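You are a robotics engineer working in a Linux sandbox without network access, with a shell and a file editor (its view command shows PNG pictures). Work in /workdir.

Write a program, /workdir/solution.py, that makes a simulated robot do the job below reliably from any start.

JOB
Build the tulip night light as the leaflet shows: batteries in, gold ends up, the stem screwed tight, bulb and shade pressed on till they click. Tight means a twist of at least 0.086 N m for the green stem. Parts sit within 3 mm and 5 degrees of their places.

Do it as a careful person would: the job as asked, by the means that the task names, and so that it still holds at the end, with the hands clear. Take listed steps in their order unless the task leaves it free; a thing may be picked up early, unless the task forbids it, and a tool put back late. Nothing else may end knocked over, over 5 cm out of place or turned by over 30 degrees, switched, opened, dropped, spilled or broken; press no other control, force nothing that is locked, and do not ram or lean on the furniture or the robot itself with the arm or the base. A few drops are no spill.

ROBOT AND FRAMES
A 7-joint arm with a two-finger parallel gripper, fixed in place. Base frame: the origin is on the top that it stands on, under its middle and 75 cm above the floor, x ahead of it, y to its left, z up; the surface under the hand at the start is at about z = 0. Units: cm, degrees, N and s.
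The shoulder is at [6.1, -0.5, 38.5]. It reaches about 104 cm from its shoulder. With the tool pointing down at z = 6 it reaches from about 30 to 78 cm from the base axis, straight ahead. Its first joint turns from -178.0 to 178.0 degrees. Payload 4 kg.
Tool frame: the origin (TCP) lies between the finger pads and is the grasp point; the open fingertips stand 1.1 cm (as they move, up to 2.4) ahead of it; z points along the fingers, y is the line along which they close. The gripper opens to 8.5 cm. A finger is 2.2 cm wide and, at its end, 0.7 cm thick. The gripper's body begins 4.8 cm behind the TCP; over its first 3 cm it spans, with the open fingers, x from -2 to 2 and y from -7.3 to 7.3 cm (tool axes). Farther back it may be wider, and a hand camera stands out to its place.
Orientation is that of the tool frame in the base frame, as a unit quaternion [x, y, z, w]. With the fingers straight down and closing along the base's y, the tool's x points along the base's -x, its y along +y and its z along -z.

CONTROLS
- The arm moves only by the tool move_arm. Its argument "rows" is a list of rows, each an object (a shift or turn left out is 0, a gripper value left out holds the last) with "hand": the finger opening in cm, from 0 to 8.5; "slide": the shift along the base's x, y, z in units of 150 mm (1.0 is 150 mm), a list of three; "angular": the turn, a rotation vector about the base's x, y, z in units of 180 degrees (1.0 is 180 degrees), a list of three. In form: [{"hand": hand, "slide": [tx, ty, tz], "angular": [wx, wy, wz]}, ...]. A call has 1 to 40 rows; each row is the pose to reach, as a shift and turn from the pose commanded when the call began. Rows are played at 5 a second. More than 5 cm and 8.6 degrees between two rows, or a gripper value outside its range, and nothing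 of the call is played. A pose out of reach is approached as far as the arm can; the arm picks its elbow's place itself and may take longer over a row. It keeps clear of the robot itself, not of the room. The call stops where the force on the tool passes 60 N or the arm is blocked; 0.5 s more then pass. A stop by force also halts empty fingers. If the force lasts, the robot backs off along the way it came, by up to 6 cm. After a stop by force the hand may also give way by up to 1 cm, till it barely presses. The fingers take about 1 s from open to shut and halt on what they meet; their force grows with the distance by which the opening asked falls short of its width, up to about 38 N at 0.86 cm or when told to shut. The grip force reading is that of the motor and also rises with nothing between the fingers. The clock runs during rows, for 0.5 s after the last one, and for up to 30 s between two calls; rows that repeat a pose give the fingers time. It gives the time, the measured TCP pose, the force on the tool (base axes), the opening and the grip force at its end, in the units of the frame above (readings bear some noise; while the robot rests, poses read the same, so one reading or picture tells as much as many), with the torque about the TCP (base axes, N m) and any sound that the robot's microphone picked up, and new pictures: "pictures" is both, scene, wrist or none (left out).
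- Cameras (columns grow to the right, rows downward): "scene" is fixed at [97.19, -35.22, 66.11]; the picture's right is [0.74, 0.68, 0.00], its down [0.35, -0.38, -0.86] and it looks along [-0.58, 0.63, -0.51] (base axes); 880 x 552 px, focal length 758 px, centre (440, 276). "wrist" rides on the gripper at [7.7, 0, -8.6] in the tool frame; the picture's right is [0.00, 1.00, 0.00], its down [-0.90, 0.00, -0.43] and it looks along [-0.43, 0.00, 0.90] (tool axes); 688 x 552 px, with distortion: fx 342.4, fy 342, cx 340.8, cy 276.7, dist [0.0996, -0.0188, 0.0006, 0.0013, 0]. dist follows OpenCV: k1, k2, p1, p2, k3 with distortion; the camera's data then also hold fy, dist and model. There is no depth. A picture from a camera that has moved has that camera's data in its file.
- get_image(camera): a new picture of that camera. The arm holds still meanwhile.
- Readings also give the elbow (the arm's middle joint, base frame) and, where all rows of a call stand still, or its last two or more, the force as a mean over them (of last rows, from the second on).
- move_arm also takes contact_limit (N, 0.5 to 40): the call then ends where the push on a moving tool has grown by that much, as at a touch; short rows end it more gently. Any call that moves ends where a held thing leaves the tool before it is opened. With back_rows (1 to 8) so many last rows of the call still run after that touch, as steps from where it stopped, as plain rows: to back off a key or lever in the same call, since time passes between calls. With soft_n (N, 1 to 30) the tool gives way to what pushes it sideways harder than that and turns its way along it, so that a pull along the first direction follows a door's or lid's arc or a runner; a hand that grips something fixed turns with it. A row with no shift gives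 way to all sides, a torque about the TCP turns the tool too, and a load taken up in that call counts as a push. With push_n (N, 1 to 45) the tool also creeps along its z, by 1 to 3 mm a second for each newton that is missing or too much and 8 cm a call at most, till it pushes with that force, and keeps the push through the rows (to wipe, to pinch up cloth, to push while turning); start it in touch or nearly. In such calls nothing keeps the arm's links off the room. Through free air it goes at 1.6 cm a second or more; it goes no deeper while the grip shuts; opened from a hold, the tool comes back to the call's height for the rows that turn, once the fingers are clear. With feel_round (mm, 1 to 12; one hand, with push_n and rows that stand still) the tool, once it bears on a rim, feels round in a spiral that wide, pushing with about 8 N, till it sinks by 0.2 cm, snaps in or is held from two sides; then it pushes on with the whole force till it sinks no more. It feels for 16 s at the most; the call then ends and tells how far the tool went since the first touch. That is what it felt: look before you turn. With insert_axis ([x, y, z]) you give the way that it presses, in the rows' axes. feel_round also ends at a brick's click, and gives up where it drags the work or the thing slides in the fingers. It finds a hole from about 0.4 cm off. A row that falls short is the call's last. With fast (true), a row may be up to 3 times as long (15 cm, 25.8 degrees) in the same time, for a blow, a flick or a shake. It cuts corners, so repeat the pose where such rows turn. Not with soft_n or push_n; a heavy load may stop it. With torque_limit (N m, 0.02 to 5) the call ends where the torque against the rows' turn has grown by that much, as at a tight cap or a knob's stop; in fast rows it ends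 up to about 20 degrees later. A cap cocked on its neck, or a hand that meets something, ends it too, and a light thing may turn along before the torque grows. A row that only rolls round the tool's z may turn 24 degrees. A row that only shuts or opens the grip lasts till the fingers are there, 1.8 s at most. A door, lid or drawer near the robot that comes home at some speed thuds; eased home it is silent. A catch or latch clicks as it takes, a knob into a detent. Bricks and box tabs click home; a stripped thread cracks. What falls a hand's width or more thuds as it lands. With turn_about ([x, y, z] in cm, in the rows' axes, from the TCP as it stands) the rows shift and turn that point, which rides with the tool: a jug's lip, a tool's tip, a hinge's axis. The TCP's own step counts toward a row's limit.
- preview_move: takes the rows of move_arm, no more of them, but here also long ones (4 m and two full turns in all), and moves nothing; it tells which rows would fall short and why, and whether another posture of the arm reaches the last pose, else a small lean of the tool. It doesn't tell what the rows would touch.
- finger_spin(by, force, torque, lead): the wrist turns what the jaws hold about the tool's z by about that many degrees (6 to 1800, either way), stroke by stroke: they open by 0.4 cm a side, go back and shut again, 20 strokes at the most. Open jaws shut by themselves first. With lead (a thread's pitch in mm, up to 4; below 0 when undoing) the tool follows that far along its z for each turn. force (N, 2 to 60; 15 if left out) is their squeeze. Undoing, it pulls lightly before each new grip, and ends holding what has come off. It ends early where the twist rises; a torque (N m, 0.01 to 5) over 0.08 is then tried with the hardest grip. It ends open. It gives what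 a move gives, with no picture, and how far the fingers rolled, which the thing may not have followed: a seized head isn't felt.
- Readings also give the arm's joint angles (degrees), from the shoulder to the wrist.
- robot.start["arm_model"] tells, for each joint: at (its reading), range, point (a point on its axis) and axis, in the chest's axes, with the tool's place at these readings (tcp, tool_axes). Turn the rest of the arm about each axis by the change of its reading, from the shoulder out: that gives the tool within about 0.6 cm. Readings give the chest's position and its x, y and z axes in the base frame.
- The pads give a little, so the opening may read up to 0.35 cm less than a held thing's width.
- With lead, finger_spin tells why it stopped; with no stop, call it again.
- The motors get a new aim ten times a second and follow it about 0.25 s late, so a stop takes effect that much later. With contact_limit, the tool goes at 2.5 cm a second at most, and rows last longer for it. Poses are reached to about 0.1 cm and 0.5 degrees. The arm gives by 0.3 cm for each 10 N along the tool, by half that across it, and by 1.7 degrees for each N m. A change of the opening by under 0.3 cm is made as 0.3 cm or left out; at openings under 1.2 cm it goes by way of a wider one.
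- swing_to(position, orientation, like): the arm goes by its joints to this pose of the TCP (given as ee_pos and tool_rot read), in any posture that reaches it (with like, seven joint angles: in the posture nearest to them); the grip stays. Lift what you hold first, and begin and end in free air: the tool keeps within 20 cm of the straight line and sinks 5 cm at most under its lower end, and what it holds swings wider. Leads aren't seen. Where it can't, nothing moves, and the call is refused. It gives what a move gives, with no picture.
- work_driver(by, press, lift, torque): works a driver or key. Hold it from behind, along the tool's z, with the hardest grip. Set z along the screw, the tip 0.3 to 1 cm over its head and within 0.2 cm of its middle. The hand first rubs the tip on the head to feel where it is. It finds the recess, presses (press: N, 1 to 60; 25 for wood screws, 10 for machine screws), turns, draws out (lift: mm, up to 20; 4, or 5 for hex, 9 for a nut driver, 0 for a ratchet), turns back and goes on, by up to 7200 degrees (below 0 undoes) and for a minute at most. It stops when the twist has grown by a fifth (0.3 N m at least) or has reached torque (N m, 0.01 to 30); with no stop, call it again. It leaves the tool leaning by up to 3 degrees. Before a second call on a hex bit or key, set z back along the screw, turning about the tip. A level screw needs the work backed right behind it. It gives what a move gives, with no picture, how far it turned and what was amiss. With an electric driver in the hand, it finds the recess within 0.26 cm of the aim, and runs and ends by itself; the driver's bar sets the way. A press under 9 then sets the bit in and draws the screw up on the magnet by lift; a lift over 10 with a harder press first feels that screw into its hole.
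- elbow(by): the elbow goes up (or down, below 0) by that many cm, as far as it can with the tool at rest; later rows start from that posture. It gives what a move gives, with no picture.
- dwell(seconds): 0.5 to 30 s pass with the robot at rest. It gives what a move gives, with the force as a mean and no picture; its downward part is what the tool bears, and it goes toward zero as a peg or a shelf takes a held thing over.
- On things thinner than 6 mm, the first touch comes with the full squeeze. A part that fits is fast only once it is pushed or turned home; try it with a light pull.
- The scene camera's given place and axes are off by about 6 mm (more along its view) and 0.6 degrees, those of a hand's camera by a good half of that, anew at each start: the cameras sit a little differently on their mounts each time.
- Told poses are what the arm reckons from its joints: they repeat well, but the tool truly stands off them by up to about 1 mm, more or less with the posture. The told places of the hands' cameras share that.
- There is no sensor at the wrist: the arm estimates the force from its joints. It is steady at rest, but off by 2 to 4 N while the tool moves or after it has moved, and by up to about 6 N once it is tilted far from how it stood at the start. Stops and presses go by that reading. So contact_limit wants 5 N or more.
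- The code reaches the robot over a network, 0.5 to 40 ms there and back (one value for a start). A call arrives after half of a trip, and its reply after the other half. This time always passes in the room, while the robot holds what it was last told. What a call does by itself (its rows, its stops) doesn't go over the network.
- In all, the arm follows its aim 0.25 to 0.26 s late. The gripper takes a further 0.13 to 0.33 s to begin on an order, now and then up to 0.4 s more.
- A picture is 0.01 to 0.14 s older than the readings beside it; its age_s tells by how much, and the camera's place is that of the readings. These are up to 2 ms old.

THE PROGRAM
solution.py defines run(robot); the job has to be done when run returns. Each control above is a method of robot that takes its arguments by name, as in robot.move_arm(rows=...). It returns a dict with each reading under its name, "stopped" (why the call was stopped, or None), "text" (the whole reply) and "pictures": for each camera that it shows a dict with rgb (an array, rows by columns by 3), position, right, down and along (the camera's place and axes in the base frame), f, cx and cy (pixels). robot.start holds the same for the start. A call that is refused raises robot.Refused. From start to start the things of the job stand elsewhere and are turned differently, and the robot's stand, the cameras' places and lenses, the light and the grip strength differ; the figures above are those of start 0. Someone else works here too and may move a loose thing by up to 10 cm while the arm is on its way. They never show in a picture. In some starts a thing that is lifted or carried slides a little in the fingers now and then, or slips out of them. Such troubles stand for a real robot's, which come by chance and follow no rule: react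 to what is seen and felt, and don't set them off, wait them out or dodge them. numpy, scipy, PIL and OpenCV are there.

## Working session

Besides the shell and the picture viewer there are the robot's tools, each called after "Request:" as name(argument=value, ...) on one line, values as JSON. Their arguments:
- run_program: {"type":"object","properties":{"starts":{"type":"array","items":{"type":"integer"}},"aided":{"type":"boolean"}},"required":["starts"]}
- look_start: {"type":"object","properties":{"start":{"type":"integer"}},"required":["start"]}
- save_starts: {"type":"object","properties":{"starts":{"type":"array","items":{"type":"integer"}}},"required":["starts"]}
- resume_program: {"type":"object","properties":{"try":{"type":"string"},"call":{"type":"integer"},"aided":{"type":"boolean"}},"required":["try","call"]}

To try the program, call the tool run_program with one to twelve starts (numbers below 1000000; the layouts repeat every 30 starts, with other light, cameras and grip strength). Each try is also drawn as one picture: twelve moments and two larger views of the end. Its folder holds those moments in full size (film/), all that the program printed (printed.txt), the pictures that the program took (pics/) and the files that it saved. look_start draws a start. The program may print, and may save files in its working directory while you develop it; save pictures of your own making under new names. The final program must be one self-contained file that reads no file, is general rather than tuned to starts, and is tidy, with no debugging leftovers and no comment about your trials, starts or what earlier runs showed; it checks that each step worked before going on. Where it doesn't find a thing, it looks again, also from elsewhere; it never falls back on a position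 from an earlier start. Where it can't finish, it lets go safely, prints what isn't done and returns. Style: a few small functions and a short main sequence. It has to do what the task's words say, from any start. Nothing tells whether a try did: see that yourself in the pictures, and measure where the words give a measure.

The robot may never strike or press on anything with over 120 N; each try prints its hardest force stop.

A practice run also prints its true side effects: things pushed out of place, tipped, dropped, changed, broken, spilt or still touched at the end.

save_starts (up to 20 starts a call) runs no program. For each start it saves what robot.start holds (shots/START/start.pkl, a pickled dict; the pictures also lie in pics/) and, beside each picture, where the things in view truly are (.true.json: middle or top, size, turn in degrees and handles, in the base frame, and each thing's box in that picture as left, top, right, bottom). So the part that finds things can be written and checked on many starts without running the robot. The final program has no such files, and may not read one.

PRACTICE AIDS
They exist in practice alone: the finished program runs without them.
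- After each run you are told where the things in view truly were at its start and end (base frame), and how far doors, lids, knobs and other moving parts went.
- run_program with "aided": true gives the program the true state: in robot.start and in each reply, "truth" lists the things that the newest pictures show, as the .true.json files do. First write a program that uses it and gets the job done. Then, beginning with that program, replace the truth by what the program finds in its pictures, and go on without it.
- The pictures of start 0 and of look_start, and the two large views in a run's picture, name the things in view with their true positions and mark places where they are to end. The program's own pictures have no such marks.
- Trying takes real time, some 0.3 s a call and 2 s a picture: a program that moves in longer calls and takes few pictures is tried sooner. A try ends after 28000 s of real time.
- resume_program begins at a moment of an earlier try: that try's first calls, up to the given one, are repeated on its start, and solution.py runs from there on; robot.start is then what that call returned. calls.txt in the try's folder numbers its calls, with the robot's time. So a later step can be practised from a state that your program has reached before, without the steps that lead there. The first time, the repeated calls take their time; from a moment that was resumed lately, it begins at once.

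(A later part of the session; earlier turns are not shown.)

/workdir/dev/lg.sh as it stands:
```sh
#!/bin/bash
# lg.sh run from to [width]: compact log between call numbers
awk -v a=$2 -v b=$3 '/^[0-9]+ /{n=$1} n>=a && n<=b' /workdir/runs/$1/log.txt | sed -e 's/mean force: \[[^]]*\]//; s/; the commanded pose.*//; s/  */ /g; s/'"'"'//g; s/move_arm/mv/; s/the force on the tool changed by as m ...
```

```bash
cd /workdir && cat dev/proxy.py dev/m2.py dev/replayer.py; ls runs/025_start12
```

```text
# ---- development only
import pickle, time, traceback
np.set_printoptions(precision=2, suppress=True, linewidth=200)
def LOG(*a):
    with open('log.txt','a') as f: print(*a,file=f)
class Proxy:
    def __init__(s,robot):
        s._r=robot; s.start=robot.start; s.Refused=robot.Refused; s.n=0; s.rec=[]; s.truth=robot.start.get('truth'); s.last=robot.start
        s._keep('start',{},robot.start)
    def _keep(s,name,k,r):
        d={a:b for a,b in r.items() if a!='pictures'}; d['pictures']={}
        for c,p in (r.get('pictures') or {}).items():
            q=dict(p); q['png']=cv2.imencode('.png',q.pop('rgb'))[1]; d['pictures'][c]=q
        d['state']={a:s.last[a] for a in ('ee_pos','tool_rot','gripper_width','time')}
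        with open('rec.pkl','ab') as f: pickle.dump((s.n,name,k,d),f)
    def __getattr__(s,name):
        def f(**k):
            try: r=getattr(s._r,name)(**k)
            except s.Refused as e:
                LOG(s.n,name,'REFUSED',e); raise
            s.n+=1
            if r.get('truth'): s.truth=r['truth']
            if 'ee_pos' in r: s.last=r
            s._keep(name,k,r)
            if name=='preview_move':
                if 'would fall short' in r['text']: LOG(s.n,'preview',r['text'][:300].replace('\n',' '))
            elif name=='get_image': LOG(s.n,'picture')
            else:
                extra=[l for l in r['text'].split('\n') if not l.startswith(('time','ee_pos','tool_rot','contact_force:','moment:','gripper_','joint','elbow','chest','pictures'))]
                LOG(s.n,name,{a:(b if a!='rows' else len(b)) for a,b in k.items() if a not in('position','orientation','like')},'t%.0f'%r['time'],np.array(r['ee_pos']),'F',r['contact_force'],'w%.2f'%r['gripper_width'],'q',[round(q) for q in r['joint angles']],' | '.join(extra)[:260])
            return r
        return f
def true_things(truth):
    if isinstance(truth,dict): truth=truth.get('things',truth)
    return truth or []
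HEIGHT=dict(pot=9.7,battery=5.0,cover=3.4,stem=10.0,ring=6.4,bulb=3.0,shade=5.3,stand=1.8)
def true_error(truth,thing):
    c=[x for x in true_things(truth) if x['name'].endswith(thing.kind) and (thing.kind!='stand' or 'battery' in x['name'])]
    if thing.pose is None: return '%s NONE %s'%(thing.kind,[x['centre'] for x in c])
    m=moved(thing.pose,[0,0,HEIGHT[thing.kind]/2])
    s='%s %s tilt %.1f'%(thing.kind,m,tilt(thing.pose))
    if not c: return s
    x=min(c,key=lambda x:norm(m-x['centre']))
    return s+' ERR %s true tilt %.0f'%(m-x['centre'],x['tilt'])+(' dyaw %.0f'%((heading(thing.pose[:,0])-x['yaw']+90)%180-90) if thing.kind in('pot','ring') else '')
_run=run
def fresh(R):
    if R.truth is None: return []
    return true_things(R._r.preview_move(rows=[dict(slide=[0,0,0])]).get('truth'))
def wrap(owner,name,after):
    f=getattr(owner,name) if owner else globals()[name]
    def g(*a,**k):
        t0=time.process_time()
        try: r=f(*a,**k)
        except Trouble as e:
            LOG('  !!',name,'TROUBLE',e); raise
        try: LOG('  >>',name,after(r,*a,**k),'[%.1fs]'%(time.process_time()-t0))
        except Exception: LOG('  >> log failure',name,traceback.format_exc()[-300:])
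        return r
    setattr(owner,name,g) if owner else globals().__setitem__(name,g)
def run(robot):
    R=Proxy(robot); TR=lambda: true_things(R.truth)
    def q(t,s): return 'ov %.2f'%overlap(t,s) if t.pose is not None else ''
    wrap(Table,'search',lambda r,T,t,v,aloft=False:(true_error(TR(),t),'lead %.2f'%r,q(t,t.sights),len(v),'ALOFT'*aloft))
    wrap(Table,'update',lambda r,T,t,v:(r,true_error(TR(),t),q(t,t.sights[-1:])))
    wrap(Worker,'inspect',lambda r,w,t:(true_error(TR(),t),q(t,t.sights[-1:])))
    wrap(Worker,'check_grasp',lambda r,w,v:(true_error(TR(),w.held),q(w.held,[w.table.sight(v,w.held)]),'grasp %s axis %s'%(w.grasp[:3,3],w.grasp[:3,2])))
    wrap(None,'choose_grip',lambda g,w,t:(t.kind,'mounts' if g.mounts else 'RESTAGE','lean %.0f'%lean(g.tool),'w',g.width,g.opening,'%s'%g.tool[:3,3]))
    wrap(None,'survey',lambda r,w,p:(true_error(TR(),p),'mount %s %s'%(w.camera.mount[:3,3],turn_vector(w.camera.mount))))
    wrap(None,'seat_gap',lambda r,w,l,p,s:('%.2f'%r,true_error(TR(),p),true_error(TR(),l),q(p,p.sights),p.pose is not None and 'off %s tilt %.1f'%((inverse(l.pose@shift(s.x,0,s.seat))@p.pose)[:3,3],tilt(inverse(l.pose)@p.pose))))
    for n in ('set_down','insert','mount','lay_out','choose_landing','recover'): wrap(None,n,lambda r,*a:'')
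    try: _run(R)
    except Exception:
        LOG(traceback.format_exc()); print(traceback.format_exc()[-900:])
    print('time',R.last['time'],'calls',R.n)
exec(open('/workdir/dev/rec.py').read())
class Stop(BaseException): pass
class Replayer:
    class Refused(Exception): pass
    def __init__(s,run):
        s.R=records(run); s.i=0; s.start=s.full(s.R[0][3])
    def full(s,d):
        r=dict(d); r['pictures']={c:pic(d,c) for c in d['pictures']}; return r
    def __getattr__(s,name):
        def f(**k):
            n,nm,kk,d=s.R[s.i+1]
            if nm!=name:
                s.__dict__['miss']=(s.i,name,k); raise Stop()
            s.i+=1; return s.full(d)
        return f
calls.txt
film
film.png
log.txt
pics
printed.txt
rec.pkl
solution.py
```

```bash
cd /workdir && dev/lg.sh 025_start12 32 62 180; cat runs/025_start12/printed.txt | head -30
```

```text
32 mv {rows: 3} t76 [ 46.36 -14.51 11.8 ] F [1.0, -0.6, 0.0] w1.40 q [-18, 41, 2, 110, -3, 29, -6] 
33 mv {rows: 4, cl: 6} t77 [ 46.37 -14.52 11.25] F [0.1, -0.9, 0.6] w1.40 q [-18, 42, 2, 110, -3, 28, -7] 
34 mv {rows: 13, cl: 6} t80 [ 46.34 -14.51 8.47] F [0.7, 0.9, 0.1] w1.40 q [-18, 45, 2, 110, -3, 24, -6] 
 >> insert 
35 mv {rows: 2} t82 [ 46.34 -14.51 8.47] F [0.8, 0.9, 0.3] w2.96 q [-18, 45, 2, 110, -3, 24, -6] 
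36 mv {rows: 4} t83 [ 46.34 -14.49 14.48] F [0.9, 0.2, -0.7] w2.96 q [-18, 38, 3, 109, -3, 33, -6] 
37 mv {rows: 2} t85 [ 46.34 -14.49 14.46] F [0.9, 0.2, -0.7] w8.53 q [-18, 38, 3, 109, -3, 33, -6] 
38 mv {rows: 5} t87 [ 50.5 -15.95 23.66] F [-1.3, 1.2, 0.4] w8.53 q [-20, 32, 0, 96, -1, 52, 1] 
39 picture
40 swing_to {} t90 [49.02 -6.91 21.94] F [2.3, -0.1, -0.7] w8.53 q [-8, 34, -12, 100, 26, 55, 50] 
41 picture
42 swing_to {} t94 [ 43.01 -12.71 21.04] F [2.2, 0.4, -0.3] w8.53 q [-24, 30, -4, 108, 0, 47, -13] 
43 swing_to {} t98 [ 39.56 -20.44 21.96] F [0.7, 0.8, 0.1] w8.53 q [-42, 25, 2, 116, -25, 39, -78] 
44 picture
 >> seat_gap (inf, battery NONE [[44.5, -28.5, 3.1], [46.4, -14.6, 3.1]], pot [ 48.26 -16.28 5.45] tilt 0.0 ERR [ 8.16 4.12 -0.05] true tilt 0 dyaw 3, , False) 
45 swing_to {} t101 [ 43.13 -24.37 29.56] F [-0.7, 0.0, -0.5] w8.53 q [-32, 25, 2, 96, -2, 59, -76] 
46 picture
 >> search (battery NONE [[44.5, -28.5, 3.1], [46.4, -14.6, 3.1]], lead 0.00, , 1, ) 
47 swing_to {} t106 [ 55.32 -18.81 29.57] F [1.1, 0.3, 0.3] w8.53 q [-21, 35, 0, 79, 0, 67, 0] 
48 picture
 >> search (battery NONE [[44.5, -28.5, 3.1], [46.4, -14.6, 3.1]], lead 0.00, , 1, ) 
 >> search (battery [ 46.35 -14.47 3.2 ] tilt 0.5 ERR [-0.05 0.13 0.1 ] true tilt 0, lead 0.71, ov 0.96, 2, ALOFT) 
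49 swing_to {} t109 [ 49.63 -15.63 18.72] F [0.7, -0.6, 0.5] w8.53 q [-20, 36, 0, 100, 0, 44, 0] 
50 picture
 >> search (battery NONE [[44.5, -28.5, 3.1], [46.4, -14.6, 3.1]], lead 0.00, , 3, ) 
 >> search (battery [ 46.35 -14.47 3.18] tilt 0.4 ERR [-0.05 0.13 0.08] true tilt 0, lead 0.77, ov 0.96, 3, ALOFT) 
 >> inspect (battery [ 46.32 -14.46 3.1 ] tilt 0.0 ERR [-0.08 0.14 0. ] true tilt 0, ov 0.96) 
 !! choose_grip TROUBLE the battery cant be gripped where it is
51 mv {rows: 3} t140 [ 49.64 -15.59 21.78] F [1.9, 0.7, -0.7] w8.53 q [-20, 33, 0, 99, 0, 48, 0] 
 >> recover 
52 mv {rows: 3} t141 [ 49.6 -15.56 18.64] F [0.7, -1.5, 0.3] w8.53 q [-20, 36, 0, 101, 0, 43, 0] 
53 picture
 >> search (battery NONE [[44.5, -28.5, 3.1], [46.4, -14.6, 3.1]], lead 0.00, , 3, ) 
 >> search (battery [ 46.35 -14.48 3.19] tilt 0.6 ERR [-0.05 0.12 0.09] true tilt 0, lead 0.36, ov 0.96, 3, ALOFT) 
 >> inspect (battery [ 46.32 -14.47 3.1 ] tilt 0.0 ERR [-0.08 0.13 -0. ] true tilt 0, ov 0.96) 
 !! choose_grip TROUBLE the battery cant be gripped where it is
54 mv {rows: 3} t172 [ 49.59 -15.62 21.72] F [1.0, 0.4, -0.7] w8.53 q [-20, 33, 0, 99, 0, 48, 0] 
 >> recover 
55 mv {rows: 3} t174 [ 49.62 -15.58 18.67] F [1.5, -1.3, 0.3] w8.53 q [-20, 36, 0, 101, 0, 43, 0] 
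56 picture
 >> search (battery NONE [[44.5, -28.5, 3.1], [46.4, -14.6, 3.1]], lead 0.00, , 3, ) 
 >> search (battery [ 46.28 -14.46 3.02] tilt 0.4 ERR [-0.12 0.14 -0.08] true tilt 0, lead 0.78, ov 0.97, 3, ALOFT) 
 >> inspect (battery [ 46.32 -14.47 3.1 ] tilt 0.0 ERR [-0.08 0.13 -0. ] true tilt 0, ov 0.95) 
 !! choose_grip TROUBLE the battery cant be gripped where it is
57 mv {rows: 3} t205 [ 49.64 -15.63 21.69] F [2.5, -0.3, -0.6] w8.53 q [-20, 33, 0, 99, 0, 48, 0] 
 >> recover 
58 mv {rows: 3} t206 [ 49.6 -15.61 18.69] F [1.7, 0.6, 0.3] w8.53 q [-20, 36, 0, 101, 0, 43, 0] 
59 picture
 >> search (battery NONE [[44.5, -28.5, 3.1], [46.4, -14.6, 3.1]], lead 0.00, , 3, ) 
 >> search (battery [ 46.31 -14.47 3.09] tilt 0.4 ERR [-0.09 0.13 -0.01] true tilt 0, lead 0.78, ov 0.96, 3, ALOFT) 
 >> inspect (battery [ 46.32 -14.48 3.1 ] tilt 0.0 ERR [-0.08 0.12 -0. ] true tilt 0, ov 0.96) 
 !! choose_grip TROUBLE the battery cant be gripped where it is
60 mv {rows: 3} t238 [ 49.62 -15.58 21.71] F [-0.1, -1.8, -0.2] w8.53 q [-20, 33, 0, 99, 0, 48, 0] 
 >> recover 
61 mv {rows: 3} t239 [ 49.63 -15.57 18.68] F [1.0, 0.0, 0.9] w8.53 q [-20, 36, 0, 101, 0, 43, 0] 
62 picture
 >> search (battery NONE [[44.5, -28.5, 3.1], [46.4, -14.6, 3.1]], lead 0.00, , 3, ) 
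 >> search (battery [ 46.13 -14.41 2.65] tilt 0.7 ERR [-0.27 0.19 -0.45] true tilt 0, lead 0.78, ov 0.96, 3, ALOFT) 
 >> inspect (battery [ 46.32 -14.48 3.1 ] tilt 0.0 ERR [-0.08 0.12 -0. ] true tilt 0, ov 0.96) 
 !! choose_grip TROUBLE the battery cant be gripped where it is
FAULT 12 battery shift
the battery can't be gripped where it is
the battery can't be gripped where it is
the battery can't be gripped where it is
the battery can't be gripped where it is
the battery can't be gripped where it is
the battery can't be gripped where it is
the battery can't be gripped where it is
the battery can't be gripped where it is
the battery can't be gripped where it is
Stopped because the battery could not be mounted. Not mounted: battery, battery, cover, stem, ring, bulb, shade.
time 401.5 calls 76
```

```bash
cd /workdir && awk '/FAULT s/{f=1} f' runs/025_start7/log.txt | grep -E '>>|!!|FAULT' | cut -c1-190 | head -40
```

```text
  FAULT slip
  !! check_grasp TROUBLE the cover slipped out of the fingers
  !! insert TROUBLE the cover slipped out of the fingers
  >> recover  [0.0s]
  >> seat_gap ('inf', 'cover NONE [[54.7, -15.7, 2.3]]', 'pot [ 67.49 -15.19   5.45] tilt 0.0 ERR [-0.01 -0.09 -0.05] true tilt 0 dyaw 2', '', False) [0.7s]
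  >> search ('cover [ 54.49 -15.44   3.01] tilt 6.7 ERR [-0.21  0.26  0.71] true tilt 180', 'lead 0.38', 'ov 0.75', 1, '') [0.0s]
  >> search ('cover [ 54.67 -15.72   3.75] tilt 2.5 ERR [-0.03 -0.02  1.45] true tilt 180', 'lead 0.48', 'ov 0.74', 2, '') [0.1s]
  >> inspect ('cover [ 54.68 -15.75   3.92] tilt 0.6 ERR [-0.02 -0.05  1.62] true tilt 180', 'ov 0.74') [0.4s]
  >> choose_grip ('cover', 'mounts', 'lean 1', 'w', 3.05, 5.449999999999999, '[ 54.7  -15.77   7.12]') [0.6s]
  >> update (True, 'cover [ 54.68 -15.73   3.9 ] tilt 0.6 ERR [-0.02 -0.03  1.6 ] true tilt 180', 'ov 0.73') [0.1s]
  >> recover  [0.0s]
  >> search ('cover [ 54.68 -15.73   3.87] tilt 0.7 ERR [-0.02 -0.03  1.57] true tilt 180', 'lead 0.52', 'ov 0.73', 3, '') [0.1s]
  >> inspect ('cover [ 54.68 -15.72   3.9 ] tilt 0.5 ERR [-0.02 -0.02  1.6 ] true tilt 180', 'ov 0.73') [0.3s]
  >> choose_grip ('cover', 'mounts', 'lean 1', 'w', 3.05, 5.449999999999999, '[ 54.71 -15.73   7.1 ]') [0.5s]
  >> update (True, 'cover [ 54.68 -15.73   3.92] tilt 0.3 ERR [-0.02 -0.03  1.62] true tilt 180', 'ov 0.71') [0.1s]
  >> recover  [0.0s]
  >> search ('cover [ 54.68 -15.72   3.86] tilt 1.3 ERR [-0.02 -0.02  1.56] true tilt 180', 'lead 0.49', 'ov 0.72', 3, '') [0.2s]
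  >> inspect ('cover [ 54.68 -15.72   3.88] tilt 0.9 ERR [-0.02 -0.02  1.58] true tilt 180', 'ov 0.72') [0.3s]
  >> choose_grip ('cover', 'mounts', 'lean 1', 'w', 3.05, 5.449999999999999, '[ 54.73 -15.71   7.08]') [0.7s]
  >> update (True, 'cover [ 54.67 -15.72   3.9 ] tilt 0.5 ERR [-0.03 -0.02  1.6 ] true tilt 180', 'ov 0.71') [0.1s]
  >> recover  [0.0s]
  >> search ('cover [ 54.65 -15.71   3.83] tilt 1.3 ERR [-0.05 -0.01  1.53] true tilt 180', 'lead 0.47', 'ov 0.71', 3, '') [0.2s]
  >> inspect ('cover [ 54.66 -15.71   3.89] tilt 0.3 ERR [-0.04 -0.01  1.59] true tilt 180', 'ov 0.69') [0.3s]
  >> choose_grip ('cover', 'mounts', 'lean 0', 'w', 3.05, 5.449999999999999, '[ 54.67 -15.7    7.09]') [0.6s]
  >> update (True, 'cover [ 54.65 -15.72   3.9 ] tilt 0.1 ERR [-0.05 -0.02  1.6 ] true tilt 180', 'ov 0.70') [0.1s]
  >> recover  [0.0s]
  >> search ('cover [ 54.65 -15.71   3.78] tilt 2.1 ERR [-0.05 -0.01  1.48] true tilt 180', 'lead 0.42', 'ov 0.69', 3, '') [0.1s]
  >> inspect ('cover [ 54.65 -15.71   3.86] tilt 0.7 ERR [-0.05 -0.01  1.56] true tilt 180', 'ov 0.70') [0.2s]
  >> choose_grip ('cover', 'mounts', 'lean 1', 'w', 3.05, 5.449999999999999, '[ 54.69 -15.72   7.06]') [0.5s]
  >> update (True, 'cover [ 54.66 -15.72   3.88] tilt 0.6 ERR [-0.04 -0.02  1.58] true tilt 180', 'ov 0.70') [0.1s]
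  >> recover  [0.0s]
  >> search ('cover [ 54.67 -15.7    3.82] tilt 1.9 ERR [-0.03 -0.    1.52] true tilt 180', 'lead 0.45', 'ov 0.71', 3, '') [0.2s]
  >> inspect ('cover [ 54.66 -15.71   3.89] tilt 0.3 ERR [-0.04 -0.01  1.59] true tilt 180', 'ov 0.76') [0.3s]
  >> choose_grip ('cover', 'mounts', 'lean 0', 'w', 3.05, 5.449999999999999, '[ 54.68 -15.71   7.09]') [0.7s]
  >> update (True, 'cover [ 54.67 -15.72   3.91] tilt 0.3 ERR [-0.03 -0.02  1.61] true tilt 180', 'ov 0.70') [0.1s]
  >> recover  [0.0s]
  >> search ('cover [ 54.67 -15.71   3.83] tilt 1.3 ERR [-0.03 -0.01  1.53] true tilt 180', 'lead 0.45', 'ov 0.71', 3, '') [0.2s]
  >> inspect ('cover [ 54.67 -15.72   3.89] tilt 0.2 ERR [-0.03 -0.02  1.59] true tilt 180', 'ov 0.73') [0.3s]
  >> choose_grip ('cover', 'mounts', 'lean 0', 'w', 3.05, 5.449999999999999, '[ 54.68 -15.71   7.09]') [0.5s]
  >> update (True, 'cover [ 54.68 -15.73   3.9 ] tilt 0.5 ERR [-0.02 -0.03  1.6 ] true tilt 180', 'ov 0.71') [0.0s]
```

```bash
cd /workdir && awk '/FAULT s/{f=1} f' runs/025_start2/log.txt | grep -E '>>|!!|FAULT' | grep -v 'search\|update' | sed "s/'//g" | cut -c1-170 | head -28
```

```text
  FAULT slip
  !! check_grasp TROUBLE the ring slipped out of the fingers
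  !! insert TROUBLE the ring slipped out of the fingers
  >> recover  [0.0s]
  >> seat_gap (inf, ring NONE [[68.4, 16.1, 1.9]], pot [63.02 30.49  5.45] tilt 0.0 ERR [ 0.02 -0.01 -0.05] true tilt 0 dyaw 1, , False) [0.9s]
  >> inspect (ring [68.45 16.13  1.69] tilt 89.1 ERR [ 0.05  0.03 -0.21] true tilt 88 dyaw 0, ov 0.97) [0.7s]
  >> choose_grip (ring, RESTAGE, lean 1, w, 0.25, 1.45, [66.48 13.6   3.19]) [0.4s]
  >> check_grasp (ring [68.58 16.14  5.91] tilt 87.7 ERR [ 0.08 -0.06  0.01] true tilt 88 dyaw 0, ov 0.98, grasp [5.09 0.34 1.4 ] axis [-0.74 -0.67  0.  ]) [0.4s]
  >> choose_landing  [0.5s]
  >> check_grasp (ring [45.89 35.71  4.87] tilt 87.7 ERR [-0.01 -0.09 -0.03] true tilt 88 dyaw 0, ov 0.99, grasp [5.09 0.34 1.4 ] axis [-0.74 -0.67  0.  ]) [0.5s]
  >> set_down  [1.3s]
  >> inspect (ring [45.87 35.74  1.91] tilt 91.0 ERR [0.07 0.04 0.01] true tilt 88 dyaw 0, ov 0.98) [0.3s]
  >> choose_grip (ring, RESTAGE, lean 1, w, 0.25, 2.65, [43.91 33.22  3.23]) [0.3s]
  >> check_grasp (ring [45.75 35.61  5.83] tilt 91.0 ERR [-0.05 -0.09 -0.17] true tilt 90 dyaw 0, ov 0.98, grasp [4.92 0.35 1.4 ] axis [-0.74 -0.67  0.  ]) [0.6s]
  >> choose_landing  [1.0s]
  >> check_grasp (ring [45.89 35.66  4.8 ] tilt 91.0 ERR [-0.01 -0.04 -0.2 ] true tilt 90 dyaw 0, ov 0.98, grasp [4.91 0.35 1.44] axis [-0.74 -0.67  0.  ]) [0.5s]
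  >> set_down  [1.6s]
  >> inspect (ring [46.   35.73  1.89] tilt 91.0 ERR [ 0.    0.03 -0.01] true tilt 88 dyaw 1, ov 0.98) [0.7s]
  >> choose_grip (ring, RESTAGE, lean 1, w, 0.25, 2.65, [44.07 33.19  3.2 ]) [0.6s]
  >> check_grasp (ring [45.97 35.6   5.72] tilt 90.8 ERR [-0.03 -0.1  -0.18] true tilt 90 dyaw -0, ov 0.98, grasp [4.93 0.36 1.53] axis [-0.74 -0.67 -0.  ]) [0.5s]
  >> choose_landing  [1.2s]
  >> check_grasp (ring [45.86 35.71  4.79] tilt 90.7 ERR [-0.04 -0.09 -0.31] true tilt 90 dyaw -0, ov 0.97, grasp [4.9  0.36 1.6 ] axis [-0.74 -0.67 -0.  ]) [0.5s]
  >> set_down  [1.8s]
  >> inspect (ring [45.96 35.73  1.9 ] tilt 91.0 ERR [ 0.06  0.03 -0.  ] true tilt 88 dyaw 0, ov 0.98) [0.5s]
  >> choose_grip (ring, RESTAGE, lean 1, w, 0.25, 2.65, [44.05 33.17  3.21]) [0.8s]
  >> check_grasp (ring [45.94 35.65  5.65] tilt 90.8 ERR [ 0.04 -0.05 -0.15] true tilt 90 dyaw 0, ov 0.98, grasp [4.97 0.35 1.59] axis [-0.74 -0.67 -0.  ]) [0.5s]
  >> choose_landing  [0.9s]
  >> check_grasp (ring [45.88 35.7   4.84] tilt 90.8 ERR [-0.02 -0.   -0.26] true tilt 90 dyaw 0, ov 0.97, grasp [4.95 0.35 1.64] axis [-0.74 -0.67 -0.  ]) [0.3s]
```

```bash
cd /workdir && awk '/FAULT s/{f=1} f' runs/025_start5/log.txt | grep -E '>>|!!|FAULT' | grep -v 'search\|update' | sed "s/'//g" | cut -c1-170 | head -40; cat runs/025_start5/printed.txt
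```

```text
  FAULT slip
  !! check_grasp TROUBLE the shade slipped out of the fingers
  !! insert TROUBLE the shade slipped out of the fingers
  >> recover  [0.0s]
  >> seat_gap (inf, shade NONE [[66.7, -9.7, 2.9]], pot [ 52.22 -29.73   5.45] tilt 0.0 ERR [-0.18 -0.03  0.05] true tilt 0 dyaw 30, , False) [1.5s]
  >> inspect (shade [66.58 -9.71  2.77] tilt 108.1 ERR [-0.12 -0.01 -0.13] true tilt 109, ov 0.98) [1.1s]
  >> choose_grip (shade, RESTAGE, lean 32, w, 4.9, 7.300000000000001, [66.87 -9.87  4.03]) [0.5s]
  >> check_grasp (shade [66.58 -9.68  6.81] tilt 108.3 ERR [-0.12  0.02 -0.09] true tilt 109, ov 0.91, grasp [-1.93 -0.    1.53] axis [ 0.99  0.   -0.17]) [0.4s]
  >> choose_landing  [1.4s]
  >> check_grasp (shade [ 59.   -15.11   6.33] tilt 59.9 ERR [-0.1  -0.01 -0.17] true tilt 60, ov 0.92, grasp [-1.95 -0.02  1.62] axis [ 0.99  0.   -0.17]) [0.5s]
  >> set_down  [2.1s]
  >> inspect (shade [ 65.98 -19.86   2.67] tilt 106.7 ERR [-0.02 -0.06 -0.23] true tilt 109, ov 0.99) [0.6s]
  >> choose_grip (shade, RESTAGE, lean 7, w, 4.9, 7.300000000000001, [ 66.46 -19.55   4.09]) [0.9s]
  >> check_grasp (shade [ 65.86 -19.92   6.76] tilt 108.9 ERR [-0.14 -0.02 -0.04] true tilt 109, ov 0.91, grasp [ 1.87 -0.    1.18] axis [-0.99 -0.    0.17]) [0.3s]
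  >> choose_landing  [4.1s]
  >> check_grasp (shade [ 50.41 -15.05   6.53] tilt 59.9 ERR [-0.09 -0.15  0.03] true tilt 60, ov 0.91, grasp [ 1.88 -0.    1.18] axis [-0.99 -0.    0.17]) [0.3s]
  >> set_down  [4.8s]
  >> inspect (shade [ 50.7  -17.56   2.63] tilt 56.1 ERR [-0.1  -0.06 -0.27] true tilt 109, ov 0.99) [0.5s]
  >> choose_grip (shade, RESTAGE, lean 6, w, 4.9, 7.300000000000001, [ 51.1  -16.97   3.42]) [0.6s]
  >> check_grasp (shade [ 50.53 -17.76   5.97] tilt 56.3 ERR [-0.27 -0.26 -0.83] true tilt 110, ov 0.89, grasp [ 1.64 -0.01  2.36] axis [-0.87  0.   -0.5 ]) [0.5s]
  >> choose_landing  [3.0s]
  >> check_grasp (shade [ 44.07 -16.76   6.55] tilt 11.9 ERR [-0.33 -0.66 -0.35] true tilt 66, ov 0.82, grasp [ 1.64 -0.01  2.33] axis [-0.87  0.   -0.5 ]) [0.3s]
  >> set_down  [3.5s]
  >> inspect (shade [ 43.89 -17.79   3.02] tilt 109.0 ERR [-0.01  0.01  0.12] true tilt 109, ov 0.97) [0.6s]
  >> choose_grip (shade, RESTAGE, lean 51, w, 4.9, 7.300000000000001, [ 43.61 -18.     4.02]) [0.8s]
  >> recover  [0.0s]
  >> inspect (shade [ 43.88 -17.8    3.02] tilt 109.0 ERR [-0.02  0.    0.12] true tilt 109, ov 0.93) [1.1s]
  >> choose_grip (shade, RESTAGE, lean 2, w, 4.9, 7.300000000000001, [ 43.86 -17.07   4.48]) [1.5s]
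  >> check_grasp (shade [ 43.7  -17.81   6.75] tilt 109.0 ERR [-0.1  -0.01 -0.15] true tilt 109, ov 0.98, grasp [-1.73 -0.02  0.82] axis [0.94 0.   0.34]) [0.3s]
  >> choose_landing  [1.8s]
  >> check_grasp (shade [53.78 -7.69  6.08] tilt 89.9 ERR [-0.12  0.01 -0.12] true tilt 90, ov 0.98, grasp [-1.71 -0.02  0.8 ] axis [0.94 0.   0.34]) [0.3s]
  >> set_down  [2.2s]
  >> inspect (shade [54.14 -7.7   3.02] tilt 109.0 ERR [-0.16 -0.1   0.22] true tilt 90, ov 0.98) [0.4s]
  >> choose_grip (shade, RESTAGE, lean 39, w, 4.9, 7.300000000000001, [54.13 -7.75  4.21]) [0.8s]
  >> recover  [0.0s]
  >> inspect (shade [54.15 -7.7   3.02] tilt 109.0 ERR [-0.15 -0.1   0.22] true tilt 90, ov 0.98) [1.0s]
  >> choose_grip (shade, RESTAGE, lean 39, w, 4.9, 7.300000000000001, [54.15 -7.75  4.21]) [1.0s]
  >> recover  [0.0s]
  >> inspect (shade [54.15 -7.7   3.02] tilt 109.0 ERR [-0.15 -0.1   0.22] true tilt 90, ov 0.98) [1.2s]
  >> choose_grip (shade, RESTAGE, lean 39, w, 4.9, 7.300000000000001, [54.15 -7.75  4.21]) [0.6s]
FAULT 5 shade aside
the shade slipped out of the fingers
no free way was found
no free way was found
no free way was found
no free way was found
no free way was found
Stopped because the shade could not be mounted. Not mounted: shade.
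time 740.0 calls 362
```

```bash
cd /workdir && grep -l "slipped" runs/*/printed.txt | grep -v 025_; awk '/FAULT s/{f=1} f' runs/025_start1/log.txt | grep -E '>>|!!|FAULT' | grep -v 'search\|update' | sed "s/'//g" | cut -c1-170 | head -24
```

```text
runs/012_start2/printed.txt
runs/015_start13/printed.txt
runs/016_start18/printed.txt
runs/016_start25/printed.txt
  FAULT slip
  >> check_grasp (stem [ 46.48 -23.18  14.74] tilt 0.3 ERR [0.08 0.02 0.14] true tilt 0, ov 0.85, grasp [-0.24 -0.01  9.77] axis [-0.  0. -1.]) [0.3s]
  >> insert  [1.0s]
  >> seat_gap (0.15, stem [ 46.24 -23.04  14.32] tilt 0.1 ERR [ 0.14 -0.04  0.12] true tilt 0, pot [ 46.16 -23.02   5.45] tilt 0.0 ERR [ 0.06 -0.02 -0.05] true tilt 0 dya
  >> mount  [6.2s]
  >> inspect (ring [ 65.9  -27.87   3.8 ] tilt 0.0 ERR [ 0.1  -0.07 -0.  ] true tilt 0 dyaw -0, ov 0.99) [0.7s]
  >> choose_grip (ring, mounts, lean 0, w, 2.4, 4.8, [ 65.9  -27.87   3.9 ]) [0.3s]
  >> check_grasp (ring [ 65.87 -27.87   7.84] tilt 0.3 ERR [ 0.07 -0.07  0.04] true tilt 0 dyaw -0, ov 0.97, grasp [-0.11 -0.    3.23] axis [-0.  0. -1.]) [0.2s]
  >> check_grasp (ring [ 42.95 -20.64  27.76] tilt 0.1 ERR [-0.05  0.06 -0.04] true tilt 0 dyaw 0, ov 0.99, grasp [-0.18 -0.    3.33] axis [-0.  0. -1.]) [0.3s]
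  >> check_grasp (ring [ 46.24 -23.06  23.78] tilt 0.2 ERR [ 0.04  0.04 -0.12] true tilt 0 dyaw 0, ov 0.99, grasp [-0.19 -0.    3.38] axis [-0.  0. -1.]) [0.2s]
  >> insert  [1.0s]
  >> seat_gap (0.25, ring [ 46.14 -23.08  13.97] tilt 0.7 ERR [ 0.04  0.02 -0.23] true tilt 0 dyaw 0, pot [ 46.2  -23.02   5.45] tilt 0.0 ERR [ 0.1  -0.02 -0.05] true til
  >> mount  [2.7s]
  >> inspect (bulb [ 65.35 -13.5    2.1 ] tilt 0.0 ERR [ 0.05 -0.    0.  ] true tilt 0, ov 0.96) [1.1s]
  >> choose_grip (bulb, mounts, lean 0, w, 1.8, 4.2, [ 65.35 -13.5    3.77]) [3.3s]
  >> check_grasp (bulb [ 65.51 -13.5    6.41] tilt 0.2 ERR [0.21 0.   0.21] true tilt 0, ov 0.78, grasp [0.05 0.01 2.88] axis [ 0. -0. -1.]) [0.5s]
  >> check_grasp (bulb [ 43.04 -20.69  26.05] tilt 0.3 ERR [ 0.14 -0.09  0.05] true tilt 0, ov 0.78, grasp [0.02 0.01 2.95] axis [ 0. -0. -1.]) [0.6s]
  >> check_grasp (bulb [ 46.26 -23.1   22.23] tilt 0.3 ERR [ 0.16 -0.1   0.23] true tilt 0, ov 0.87, grasp [0.06 0.01 2.85] axis [ 0. -0. -1.]) [0.4s]
  >> insert  [1.9s]
  >> seat_gap (0.09, bulb [ 46.17 -23.03  19.64] tilt 2.9 ERR [ 0.07 -0.03 -0.06] true tilt 0, pot [ 46.18 -23.02   5.45] tilt 0.0 ERR [ 0.08 -0.02 -0.05] true tilt 0 dya
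  >> mount  [7.7s]
  >> inspect (shade [ 37.52 -17.65   3.25] tilt 0.0 ERR [ 0.02  0.05 -0.05] true tilt 0, ov 0.93) [1.8s]
  >> choose_grip (shade, mounts, lean 0, w, 4.9, 7.300000000000001, [ 37.52 -17.65   3.71]) [1.9s]
  >> check_grasp (shade [ 37.52 -17.68   7.32] tilt 0.2 ERR [0.12 0.02 0.02] true tilt 0, ov 0.94, grasp [-0.09  0.    2.99] axis [-0. -0. -1.]) [0.4s]
```

```bash
cd /workdir && for r in 012_start2 015_start13 016_start18 016_start25; do echo "== $r"; grep -n -B7 -A3 -m1 'slipped' runs/$r/log.txt | sed "s/'//g; s/mean force: \[[^]]*\]//" | cut -c1-230; done 2>&1 | head -70
```

```text
== 012_start2
113-71 picture
114-  >> check_grasp (cover [25.93 39.65  6.37] tilt 0.1 ERR [ 0.03 -0.05  0.07] true tilt 0, ov 0.92, grasp [ 0.03 -0.02  4.8 ] axis [ 0.01 -0.01 -1.  ]) [0.2s]
115-72 move_arm {rows: 4} t124 [25.95 39.66 16.51] F [-0.7, 0.3, -0.5] w3.07 q [61, 36, -3, 106, 3, 37, -21] 
116-73 swing_to {} t126 [40.77 38.52 18.05] F [5.8, -4.0, 1.1] w0.00 q [47, 42, -2, 90, 3, 48, -20] heard: thud | stopped: the held thing left the tool; the commanded pose is now the measured one
117-  !! insert TROUBLE the arm stopped on its way: the held thing left the tool; the commanded pose is now the measured one
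118-74 move_arm {rows: 3} t127 [39.92 39.11 20.98] F [0.6, 0.1, -1.3] w0.00 q [47, 39, -3, 88, 2, 52, -20] 
119-75 picture
120:  !! check_grasp TROUBLE the cover slipped out of the fingers
121-  >> recover  [0.3s]
122-76 swing_to {} t130 [48.96 42.15 29.56] F [0.6, -1.2, -0.2] w0.00 q [44, 45, 0, 60, 0, 75, -25] 
123-77 move_arm {rows: 2} t132 [48.95 42.15 29.56] F [0.5, -1.2, -0.3] w8.53 q [44, 45, 0, 60, 0, 75, -25] 
== 015_start13
103-66 picture
104-  >> check_grasp (battery [56.07 -0.56 22.76] tilt 92.4 ERR [-0.23  0.04  0.66] true tilt 90, ov 0.66, grasp [ 3.31 -0.    3.44] axis [-0.86  0.   -0.5 ]) [0.2s]
105-67 move_arm {rows: 2} t132 [54.21  0.19 26.99] F [-0.1, 0.1, 2.2] w0.00 q [56, 30, 62, 124, -51, 15, 19] the forearm leant on something, up to 8 N | stopped in row 2: the held thing left the tool; the commanded pose is now the
106-  !! set_down TROUBLE the arm stopped on its way: stopped in row 2: the held thing left the tool; the commanded pose is now the measured one
107-  >> recover  [0.7s]
108-68 move_arm {rows: 4} t134 [54.24  0.22 30.97] F [-0.2, -1.1, 2.1] w0.00 q [65, 29, 75, 121, -43, 24, 13] 
109-69 picture
110:  !! check_grasp TROUBLE the battery slipped out of the fingers
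111-70 move_arm {rows: 3} t135 [54.2   0.2  33.95] F [-0.8, 0.3, 1.6] w0.00 q [70, 29, 82, 118, -38, 30, 9] 
112-  >> recover  [0.0s]
113-71 swing_to {} t140 [62.82 -4.88 29.78] F [0.3, 0.4, -1.1] w0.00 q [-5, 40, 0, 68, 0, 72, -25] 
== 016_start18
81-  >> choose_landing  [1.1s]
82-45 move_arm {rows: 4} t105 [77.01 17.78 16.52] F [0.1, 2.5, 1.1] w2.32 q [18, 68, 2, 36, 6, 70, -51] 
83-46 swing_to {} t110 [53.38 38.71 16.54] F [-0.3, 1.6, -1.3] w2.32 q [36, 49, -2, 79, -6, 44, 35] 
84-47 move_arm {rows: 5} t112 [53.36 38.76  8.33] F [-0.8, 2.2, 1.2] w0.00 q [35, 56, -3, 81, -6, 34, 36] heard: thud | stopped in row 4: the held thing left the tool; the commanded pose is now the measured one
85-  !! set_down TROUBLE the arm stopped on its way: stopped in row 4: the held thing left the tool; the commanded pose is now the measured one
86-48 move_arm {rows: 3} t113 [53.36 38.72 11.36] F [-2.0, 4.0, -1.7] w0.00 q [35, 54, -2, 80, -5, 38, 36] 
87-49 picture
88:  !! check_grasp TROUBLE the ring slipped out of the fingers
89-  >> recover  [0.4s]
90-50 move_arm {rows: 3} t114 [53.37 38.7  14.99] F [-1.4, 1.0, -1.1] w0.00 q [35, 50, -2, 80, -5, 42, 35] 
91-51 swing_to {} t119 [54.91 29.34 29.58] F [0.0, 1.5, -0.6] w0.00 q [30, 28, 1, 94, -6, 38, -45] 
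== 016_start25
81-45 move_arm {rows: 4} t119 [ 39.94 -10.02   9.84] F [-0.6, -1.0, 0.2] w1.40 q [-17, 39, 0, 124, 0, 16, 2] 
82-46 picture
83-  >> check_grasp (battery [ 39.94 -10.04   7.2 ] tilt 0.1 ERR [-0.06  0.06  0.1 ] true tilt 0, ov 0.94, grasp [0.08 0.01 5.13] axis [-0. -0. -1.]) [0.3s]
84-47 move_arm {rows: 4} t121 [39.97 -9.99 18.03] F [1.3, -1.1, -0.6] w0.00 q [-17, 27, 0, 122, 0, 31, 2] heard: thud | stopped in row 4: the held thing left the tool; the commanded pose is now the measured one
85-  !! insert TROUBLE the arm stopped on its way: stopped in row 4: the held thing left the tool; the commanded pose is now the measured one
86-48 move_arm {rows: 3} t122 [39.96 -9.98 21.06] F [-0.2, -1.4, 1.4] w0.00 q [-17, 23, 0, 120, 0, 37, 2] 
87-49 picture
88:  !! check_grasp TROUBLE the battery slipped out of the fingers
89-  >> recover  [0.3s]
90-50 swing_to {} t124 [ 49.06 -12.75  29.57] F [0.1, -2.0, 1.0] w0.00 q [-16, 25, 1, 96, 0, 59, 1] 
91-51 move_arm {rows: 2} t126 [ 49.   -12.69  29.56] F [1.5, -2.0, 0.9] w8.50 q [-16, 25, 1, 96, -1, 59, 1] 
```

```bash
cd /workdir && grep -E 'survey|seat_gap' runs/025_start1/log.txt | sed "s/'//g" | grep -oE 'pot \[[^]]*\] tilt [0-9.]* ERR \[[^]]*\] true tilt [0-9]* dyaw -?[0-9]*'; grep -E 'finger_spin' runs/025_start1/log.txt | sed "s/'//g" | cut -c1-50,130-330 | tail -5; grep -E 'seat_gap' runs/025_start5/log.txt | sed "s/'//g" | grep -oE 'pot \[[^]]*\] tilt [0-9.]* ERR \[[^]]*\] true tilt [0-9]* dyaw -?[0-9]*'
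```

```text
pot [ 46.39 -23.2    5.45] tilt 0.0 ERR [ 0.09 -0.   -0.05] true tilt 0 dyaw -0
pot [ 46.4  -23.2    5.45] tilt 0.0 ERR [ 0.1   0.   -0.05] true tilt 0 dyaw -0
pot [ 46.42 -23.21   5.45] tilt 0.0 ERR [ 0.02 -0.01 -0.05] true tilt 0 dyaw -1
pot [ 46.42 -23.22   5.45] tilt 0.0 ERR [ 0.02 -0.02 -0.05] true tilt 0 dyaw -1
pot [ 46.16 -23.02   5.45] tilt 0.0 ERR [ 0.06 -0.02 -0.05] true tilt 0 dyaw 81
pot [ 46.2  -23.02   5.45] tilt 0.0 ERR [ 0.1  -0.02 -0.05] true tilt 0 dyaw 81
pot [ 46.18 -23.02   5.45] tilt 0.0 ERR [ 0.08 -0.02 -0.05] true tilt 0 dyaw 81
pot [ 46.27 -23.07   5.45] tilt 0.0 ERR [ 0.07 -0.07 -0.05] true tilt 0 dyaw 78
177 finger_spin {by: 90, force: 15, torque: 0.12, 01, -20, 47, -47] mean force: [-0.05, -0.34, -1.09] | fingers rolled: 90.0 | strokes: 2
180 finger_spin {by: 90, force: 15, torque: 0.12, 01, -21, 47, -47] mean force: [-0.74, 0.3, 0.02] | fingers rolled: 90.0 | strokes: 2
183 finger_spin {by: 90, force: 15, torque: 0.12,  101, -21, 47, -48] mean force: [-1.49, -1.58, -0.77] | fingers rolled: 90.0 | strokes: 2
186 finger_spin {by: 90, force: 15, torque: 0.12, 100, -2, 45, 22] mean force: [-0.04, -0.56, -0.52] | fingers rolled: 1.0 | strokes: 2 | stopped: the twist at the wrist rose to the torque asked for
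189 finger_spin {by: 90, force: 15, torque: 0.12, 100, -2, 45, 22] mean force: [-1.66, -1.26, -0.26] | fingers rolled: 2.0 | strokes: 2 | stopped: the twist at the wrist rose to the torque asked for
pot [ 52.23 -29.65   5.45] tilt 0.0 ERR [-0.07 -0.05  0.05] true tilt 0 dyaw -0
pot [ 52.22 -29.63   5.45] tilt 0.0 ERR [-0.08 -0.03  0.05] true tilt 0 dyaw -2
pot [ 52.25 -29.65   5.45] tilt 0.0 ERR [-0.05 -0.05  0.05] true tilt 0 dyaw 0
pot [ 52.27 -29.73   5.45] tilt 0.0 ERR [-0.13 -0.03  0.05] true tilt 0 dyaw 1
pot [ 52.23 -29.69   5.45] tilt 0.0 ERR [-0.17  0.01  0.05] true tilt 0 dyaw 1
pot [ 52.22 -29.68   5.45] tilt 0.0 ERR [-0.18  0.02  0.05] true tilt 0 dyaw 0
pot [ 52.22 -29.73   5.45] tilt 0.0 ERR [-0.18 -0.03  0.05] true tilt 0 dyaw 30
```

```bash
cd /workdir && n=$(grep -B12 'FAULT slip' runs/025_start1/log.txt | grep -oE '^[0-9]+' | tail -1); dev/lg.sh 025_start1 $n $((n+22)) 230; grep -E 'finger_spin' runs/025_start1/log.txt | sed "s/'//g" | sed -E 's/\{.*\} //; s/q \[[^]]*\]//' | cut -c1-200
```

```text
124 mv {rows: 3} t202 [ 46.67 -23.27 19.45] F [-1.5, -0.5, -0.5] w1.16 q [-31, 36, -2, 99, 2, 45, 23] 
 FAULT slip
125 mv {rows: 2} t203 [ 46.58 -23.2 19.55] F [0.3, -1.2, -0.6] w2.04 q [-31, 36, -2, 99, 2, 45, 23] 
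126 dwell {seconds: 0.5} t204 [ 46.58 -23.2 19.55] F [0.0, -1.2, -0.7] w2.04 q [-31, 36, -2, 99, 2, 45, 23] 
127 mv {rows: 2} t206 [ 46.58 -23.21 19.55] F [0.1, -1.6, -0.6] w1.16 q [-31, 36, -2, 99, 2, 45, 23] 
128 picture
 >> check_grasp (stem [ 46.48 -23.18 14.74] tilt 0.3 ERR [0.08 0.02 0.14] true tilt 0, ov 0.85, grasp [-0.24 -0.01 9.77] axis [-0. 0. -1.]) 
 >> update (True, pot [ 46.44 -23.21 5.45] tilt 0.0 ERR [ 0.04 -0.01 -0.05] true tilt 0 dyaw -1, ov 0.86) 
129 mv {rows: 4} t208 [ 46.71 -23.16 20.88] F [0.6, 0.0, -0.2] w1.16 q [-31, 34, -2, 98, 2, 47, 23] 
130 mv {rows: 4, cl: 6} t209 [ 46.72 -23.27 20.39] F [-0.9, -0.1, 0.4] w1.16 q [-31, 35, -2, 98, 2, 47, 23] 
131 mv {rows: 6, cl: 6} t210 [ 46.68 -23.35 20.24] F [0.0, 0.4, 0.6] w1.16 q [-31, 35, -2, 99, 2, 46, 24] stopped in row 4: CONTACT
132 mv {rows: 4, push_n: 9, feel_round: 4} t222 [ 46.31 -23. 19.43] F [-1.2, -1.5, 0.5] w1.16 q [-30, 35, -1, 100, 2, 44, 22] | the tool went since the first touch: [-0.39, 0.31, -0.77] | stopped in row 4: it sank and bears again,
 >> insert 
133 mv {rows: 2} t223 [ 46.31 -22.99 19.42] F [-0.9, -0.7, 0.5] w2.36 q [-30, 35, -1, 100, 2, 44, 22] 
134 mv {rows: 2} t224 [ 46.44 -23.22 19.43] F [0.4, 0.2, -1.3] w2.36 q [-31, 36, -2, 99, 2, 45, 23] 
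135 finger_spin {by: 90, force: 15, torque: 0.12, lead: 4} t232 [ 46.11 -23.32 19.44] F [1.0, -0.6, -0.8] w1.84 q [-15, 37, 24, 101, -19, 47, -49] | fingers rolled: 90.0 | strokes: 2
136 mv {rows: 2} t233 [ 46.11 -23.33 19.44] F [0.8, -0.6, -0.6] w2.36 q [-15, 37, 24, 101, -19, 47, -49] 
137 mv {rows: 14} t236 [ 46.42 -23.21 19.39] F [0.1, 0.3, -1.0] w2.36 q [-31, 36, -1, 99, 1, 45, 23] 
138 finger_spin {by: 90, force: 15, torque: 0.12, lead: 4} t244 [ 46.1 -23.32 19.28] F [0.1, -1.0, -0.4] w1.84 q [-15, 37, 23, 101, -19, 47, -48] | fingers rolled: 90.0 | strokes: 2
139 mv {rows: 2} t245 [ 46.1 -23.32 19.28] F [0.1, -0.8, -0.6] w2.36 q [-15, 37, 23, 101, -19, 47, -48] 
140 mv {rows: 13} t248 [ 46.44 -23.17 19.45] F [-0.1, -0.5, -0.9] w2.36 q [-30, 36, -1, 100, 1, 45, 23] 
141 finger_spin {by: 90, force: 15, torque: 0.12, lead: 4} t256 [ 46.12 -23.25 19.42] F [-0.8, -0.7, 1.0] w1.84 q [-14, 36, 24, 101, -20, 46, -48] | fingers rolled: 90.0 | strokes: 2
142 mv {rows: 2} t258 [ 46.12 -23.25 19.42] F [-0.5, -0.7, 1.1] w2.36 q [-14, 36, 24, 101, -20, 46, -48] 
143 mv {rows: 13} t261 [ 46.46 -23.19 19.42] F [-1.0, -0.9, 0.3] w2.36 q [-30, 36, -1, 100, 1, 45, 23] 
144 finger_spin {by: 90, force: 15, torque: 0.12, lead: 4} t268 [ 46.13 -23.35 19.41] F [-1.0, -0.7, -1.1] w1.84 q [-14, 37, 24, 101, -20, 47, -48] | fingers rolled: 90.0 | strokes: 2
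145 mv {rows: 2} t270 [ 46.13 -23.35 19.41] F [-1.2, -0.8, -1.1] w2.36 q [-14, 37, 24, 101, -20, 47, -48] 
146 mv {rows: 14} t273 [ 46.39 -23.18 19.41] F [-2.0, 0.1, 0.4] w2.36 q [-30, 36, 0, 100, 0, 45, 24] 
135 finger_spin t232 [ 46.11 -23.32  19.44] F [1.0, -0.6, -0.8] w1.84  mean force: [0.06, -0.78, -0.6] | fingers rolled: 90.0 | strokes: 2
138 finger_spin t244 [ 46.1  -23.32  19.28] F [0.1, -1.0, -0.4] w1.84  mean force: [-0.41, -0.95, -0.95] | fingers rolled: 90.0 | strokes: 2
141 finger_spin t256 [ 46.12 -23.25  19.42] F [-0.8, -0.7, 1.0] w1.84  mean force: [-1.42, -1.26, 0.86] | fingers rolled: 90.0 | strokes: 2
144 finger_spin t268 [ 46.13 -23.35  19.41] F [-1.0, -0.7, -1.1] w1.84  mean force: [-1.04, -1.16, -0.56] | fingers rolled: 90.0 | strokes: 2
147 finger_spin t281 [ 46.04 -23.36  19.39] F [-0.4, -1.6, -1.1] w1.84  mean force: [-0.42, -1.74, -0.81] | fingers rolled: 90.0 | strokes: 2
150 finger_spin t293 [ 46.02 -23.35  19.4 ] F [-0.3, -1.4, 0.2] w1.84  mean force: [-0.45, -1.42, 0.13] | fingers rolled: 90.0 | strokes: 2
153 finger_spin t306 [ 46.15 -23.38  19.35] F [-0.7, 1.2, 0.4] w1.84  mean force: [-1.05, 0.05, 0.44] | fingers rolled: 90.0 | strokes: 2
156 finger_spin t318 [ 46.01 -23.3   19.32] F [-0.1, -0.3, -0.6] w1.84  mean force: [-0.58, -0.56, -0.39] | fingers rolled: 90.0 | strokes: 2
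159 finger_spin t331 [ 46.1  -23.32  19.4 ] F [-0.8, -0.3, -0.2] w1.84  mean force: [-1.08, -0.81, -0.3] | fingers rolled: 90.0 | strokes: 2
162 finger_spin t343 [ 46.11 -23.28  19.4 ] F [-1.9, -0.8, -0.4] w1.84  mean force: [-1.55, -1.62, -0.31] | fingers rolled: 90.0 | strokes: 2
165 finger_spin t355 [ 46.1  -23.22  19.32] F [0.5, 1.0, -0.8] w1.84  mean force: [-0.14, 0.31, -0.5] | fingers rolled: 90.0 | strokes: 2
168 finger_spin t368 [ 46.04 -23.24  19.49] F [0.1, -0.2, -0.2] w1.84  mean force: [-0.36, -0.69, -0.33] | fingers rolled: 90.0 | strokes: 2
171 finger_spin t380 [ 46.14 -23.2   19.43] F [-0.4, -2.6, -1.5] w1.84  mean force: [-0.78, -1.96, -0.48] | fingers rolled: 90.0 | strokes: 2
174 finger_spin t393 [ 46.08 -23.25  19.38] F [0.0, -0.6, 0.3] w1.84  mean force: [-0.25, -0.97, -0.07] | fingers rolled: 90.0 | strokes: 2
177 finger_spin t405 [ 46.1  -23.24  19.4 ] F [0.5, 0.7, -1.0] w1.84  mean force: [-0.05, -0.34, -1.09] | fingers rolled: 90.0 | strokes: 2
180 finger_spin t417 [ 46.07 -23.19  19.39] F [-0.5, 0.7, 0.2] w1.84  mean force: [-0.74, 0.3, 0.02] | fingers rolled: 90.0 | strokes: 2
183 finger_spin t430 [ 46.34 -22.96  19.48] F [-0.6, -0.7, -0.7] w1.84  mean force: [-1.49, -1.58, -0.77] | fingers rolled: 90.0 | strokes: 2
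186 finger_spin t446 [ 46.43 -23.08  19.4 ] F [-0.1, -0.5, -0.6] w1.84  mean force: [-0.04, -0.56, -0.52] | fingers rolled: 1.0 | strokes: 2 | stopped: the twist at the wrist rose to the torque asked 
189 finger_spin t460 [ 46.5  -23.12  19.39] F [-1.6, -1.2, -0.4] w1.84  mean force: [-1.66, -1.26, -0.26] | fingers rolled: 2.0 | strokes: 2 | stopped: the twist at the wrist rose to the torque asked 
```

```bash
cd /workdir && for r in runs/02[0-5]_start*; do a=$(grep -E 'seat_gap' $r/log.txt | sed "s/'//g" | grep -E 'stem \[' | grep -oE 'pot \[[^]]*\] tilt [0-9.]* ERR \[[^]]*\] true tilt [0-9]* dyaw -?[0-9]*' | grep -oE 'dyaw.*' | tr '\n' ' '); n=$(grep -c finger_spin $r/log.txt); l=$(grep finger_spin $r/log.txt | tail -3 | grep -oE 'rolled: [-0-9.]*' | tr '\n' ' ' | sed 's/rolled: //g'); echo "$(basename $r) n=$n $a | $l"; done | column -c 200
```

```text
grep: runs/020_start8/log.txt: No such file or directory
bash: column: command not found
grep: runs/020_start8/log.txt: No such file or directory
grep: runs/020_start8/log.txt: No such file or directory
```

```bash
cd /workdir && cat runs/025_start1/printed.txt; tail -5 runs/025_start1/calls.txt; ls runs/025_start1 runs/025_start1/film
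```

```text
FAULT 1 stem inline
The night light is built.
time 602.2 calls 274
270 597.7 s move_arm
271 599.0 s move_arm
272 600.6 s move_arm
273 602.2 s move_arm
274 602.2 s get_image
runs/025_start1:
calls.txt
film
film.png
log.txt
pics
printed.txt
rec.pkl
solution.py

runs/025_start1/film:
00_0s.png
01_31s.png
02_56s.png
03_81s.png
04_105s.png
05_133s.png
06_183s.png
07_236s.png
08_306s.png
09_393s.png
10_501s.png
11_602s.png
```

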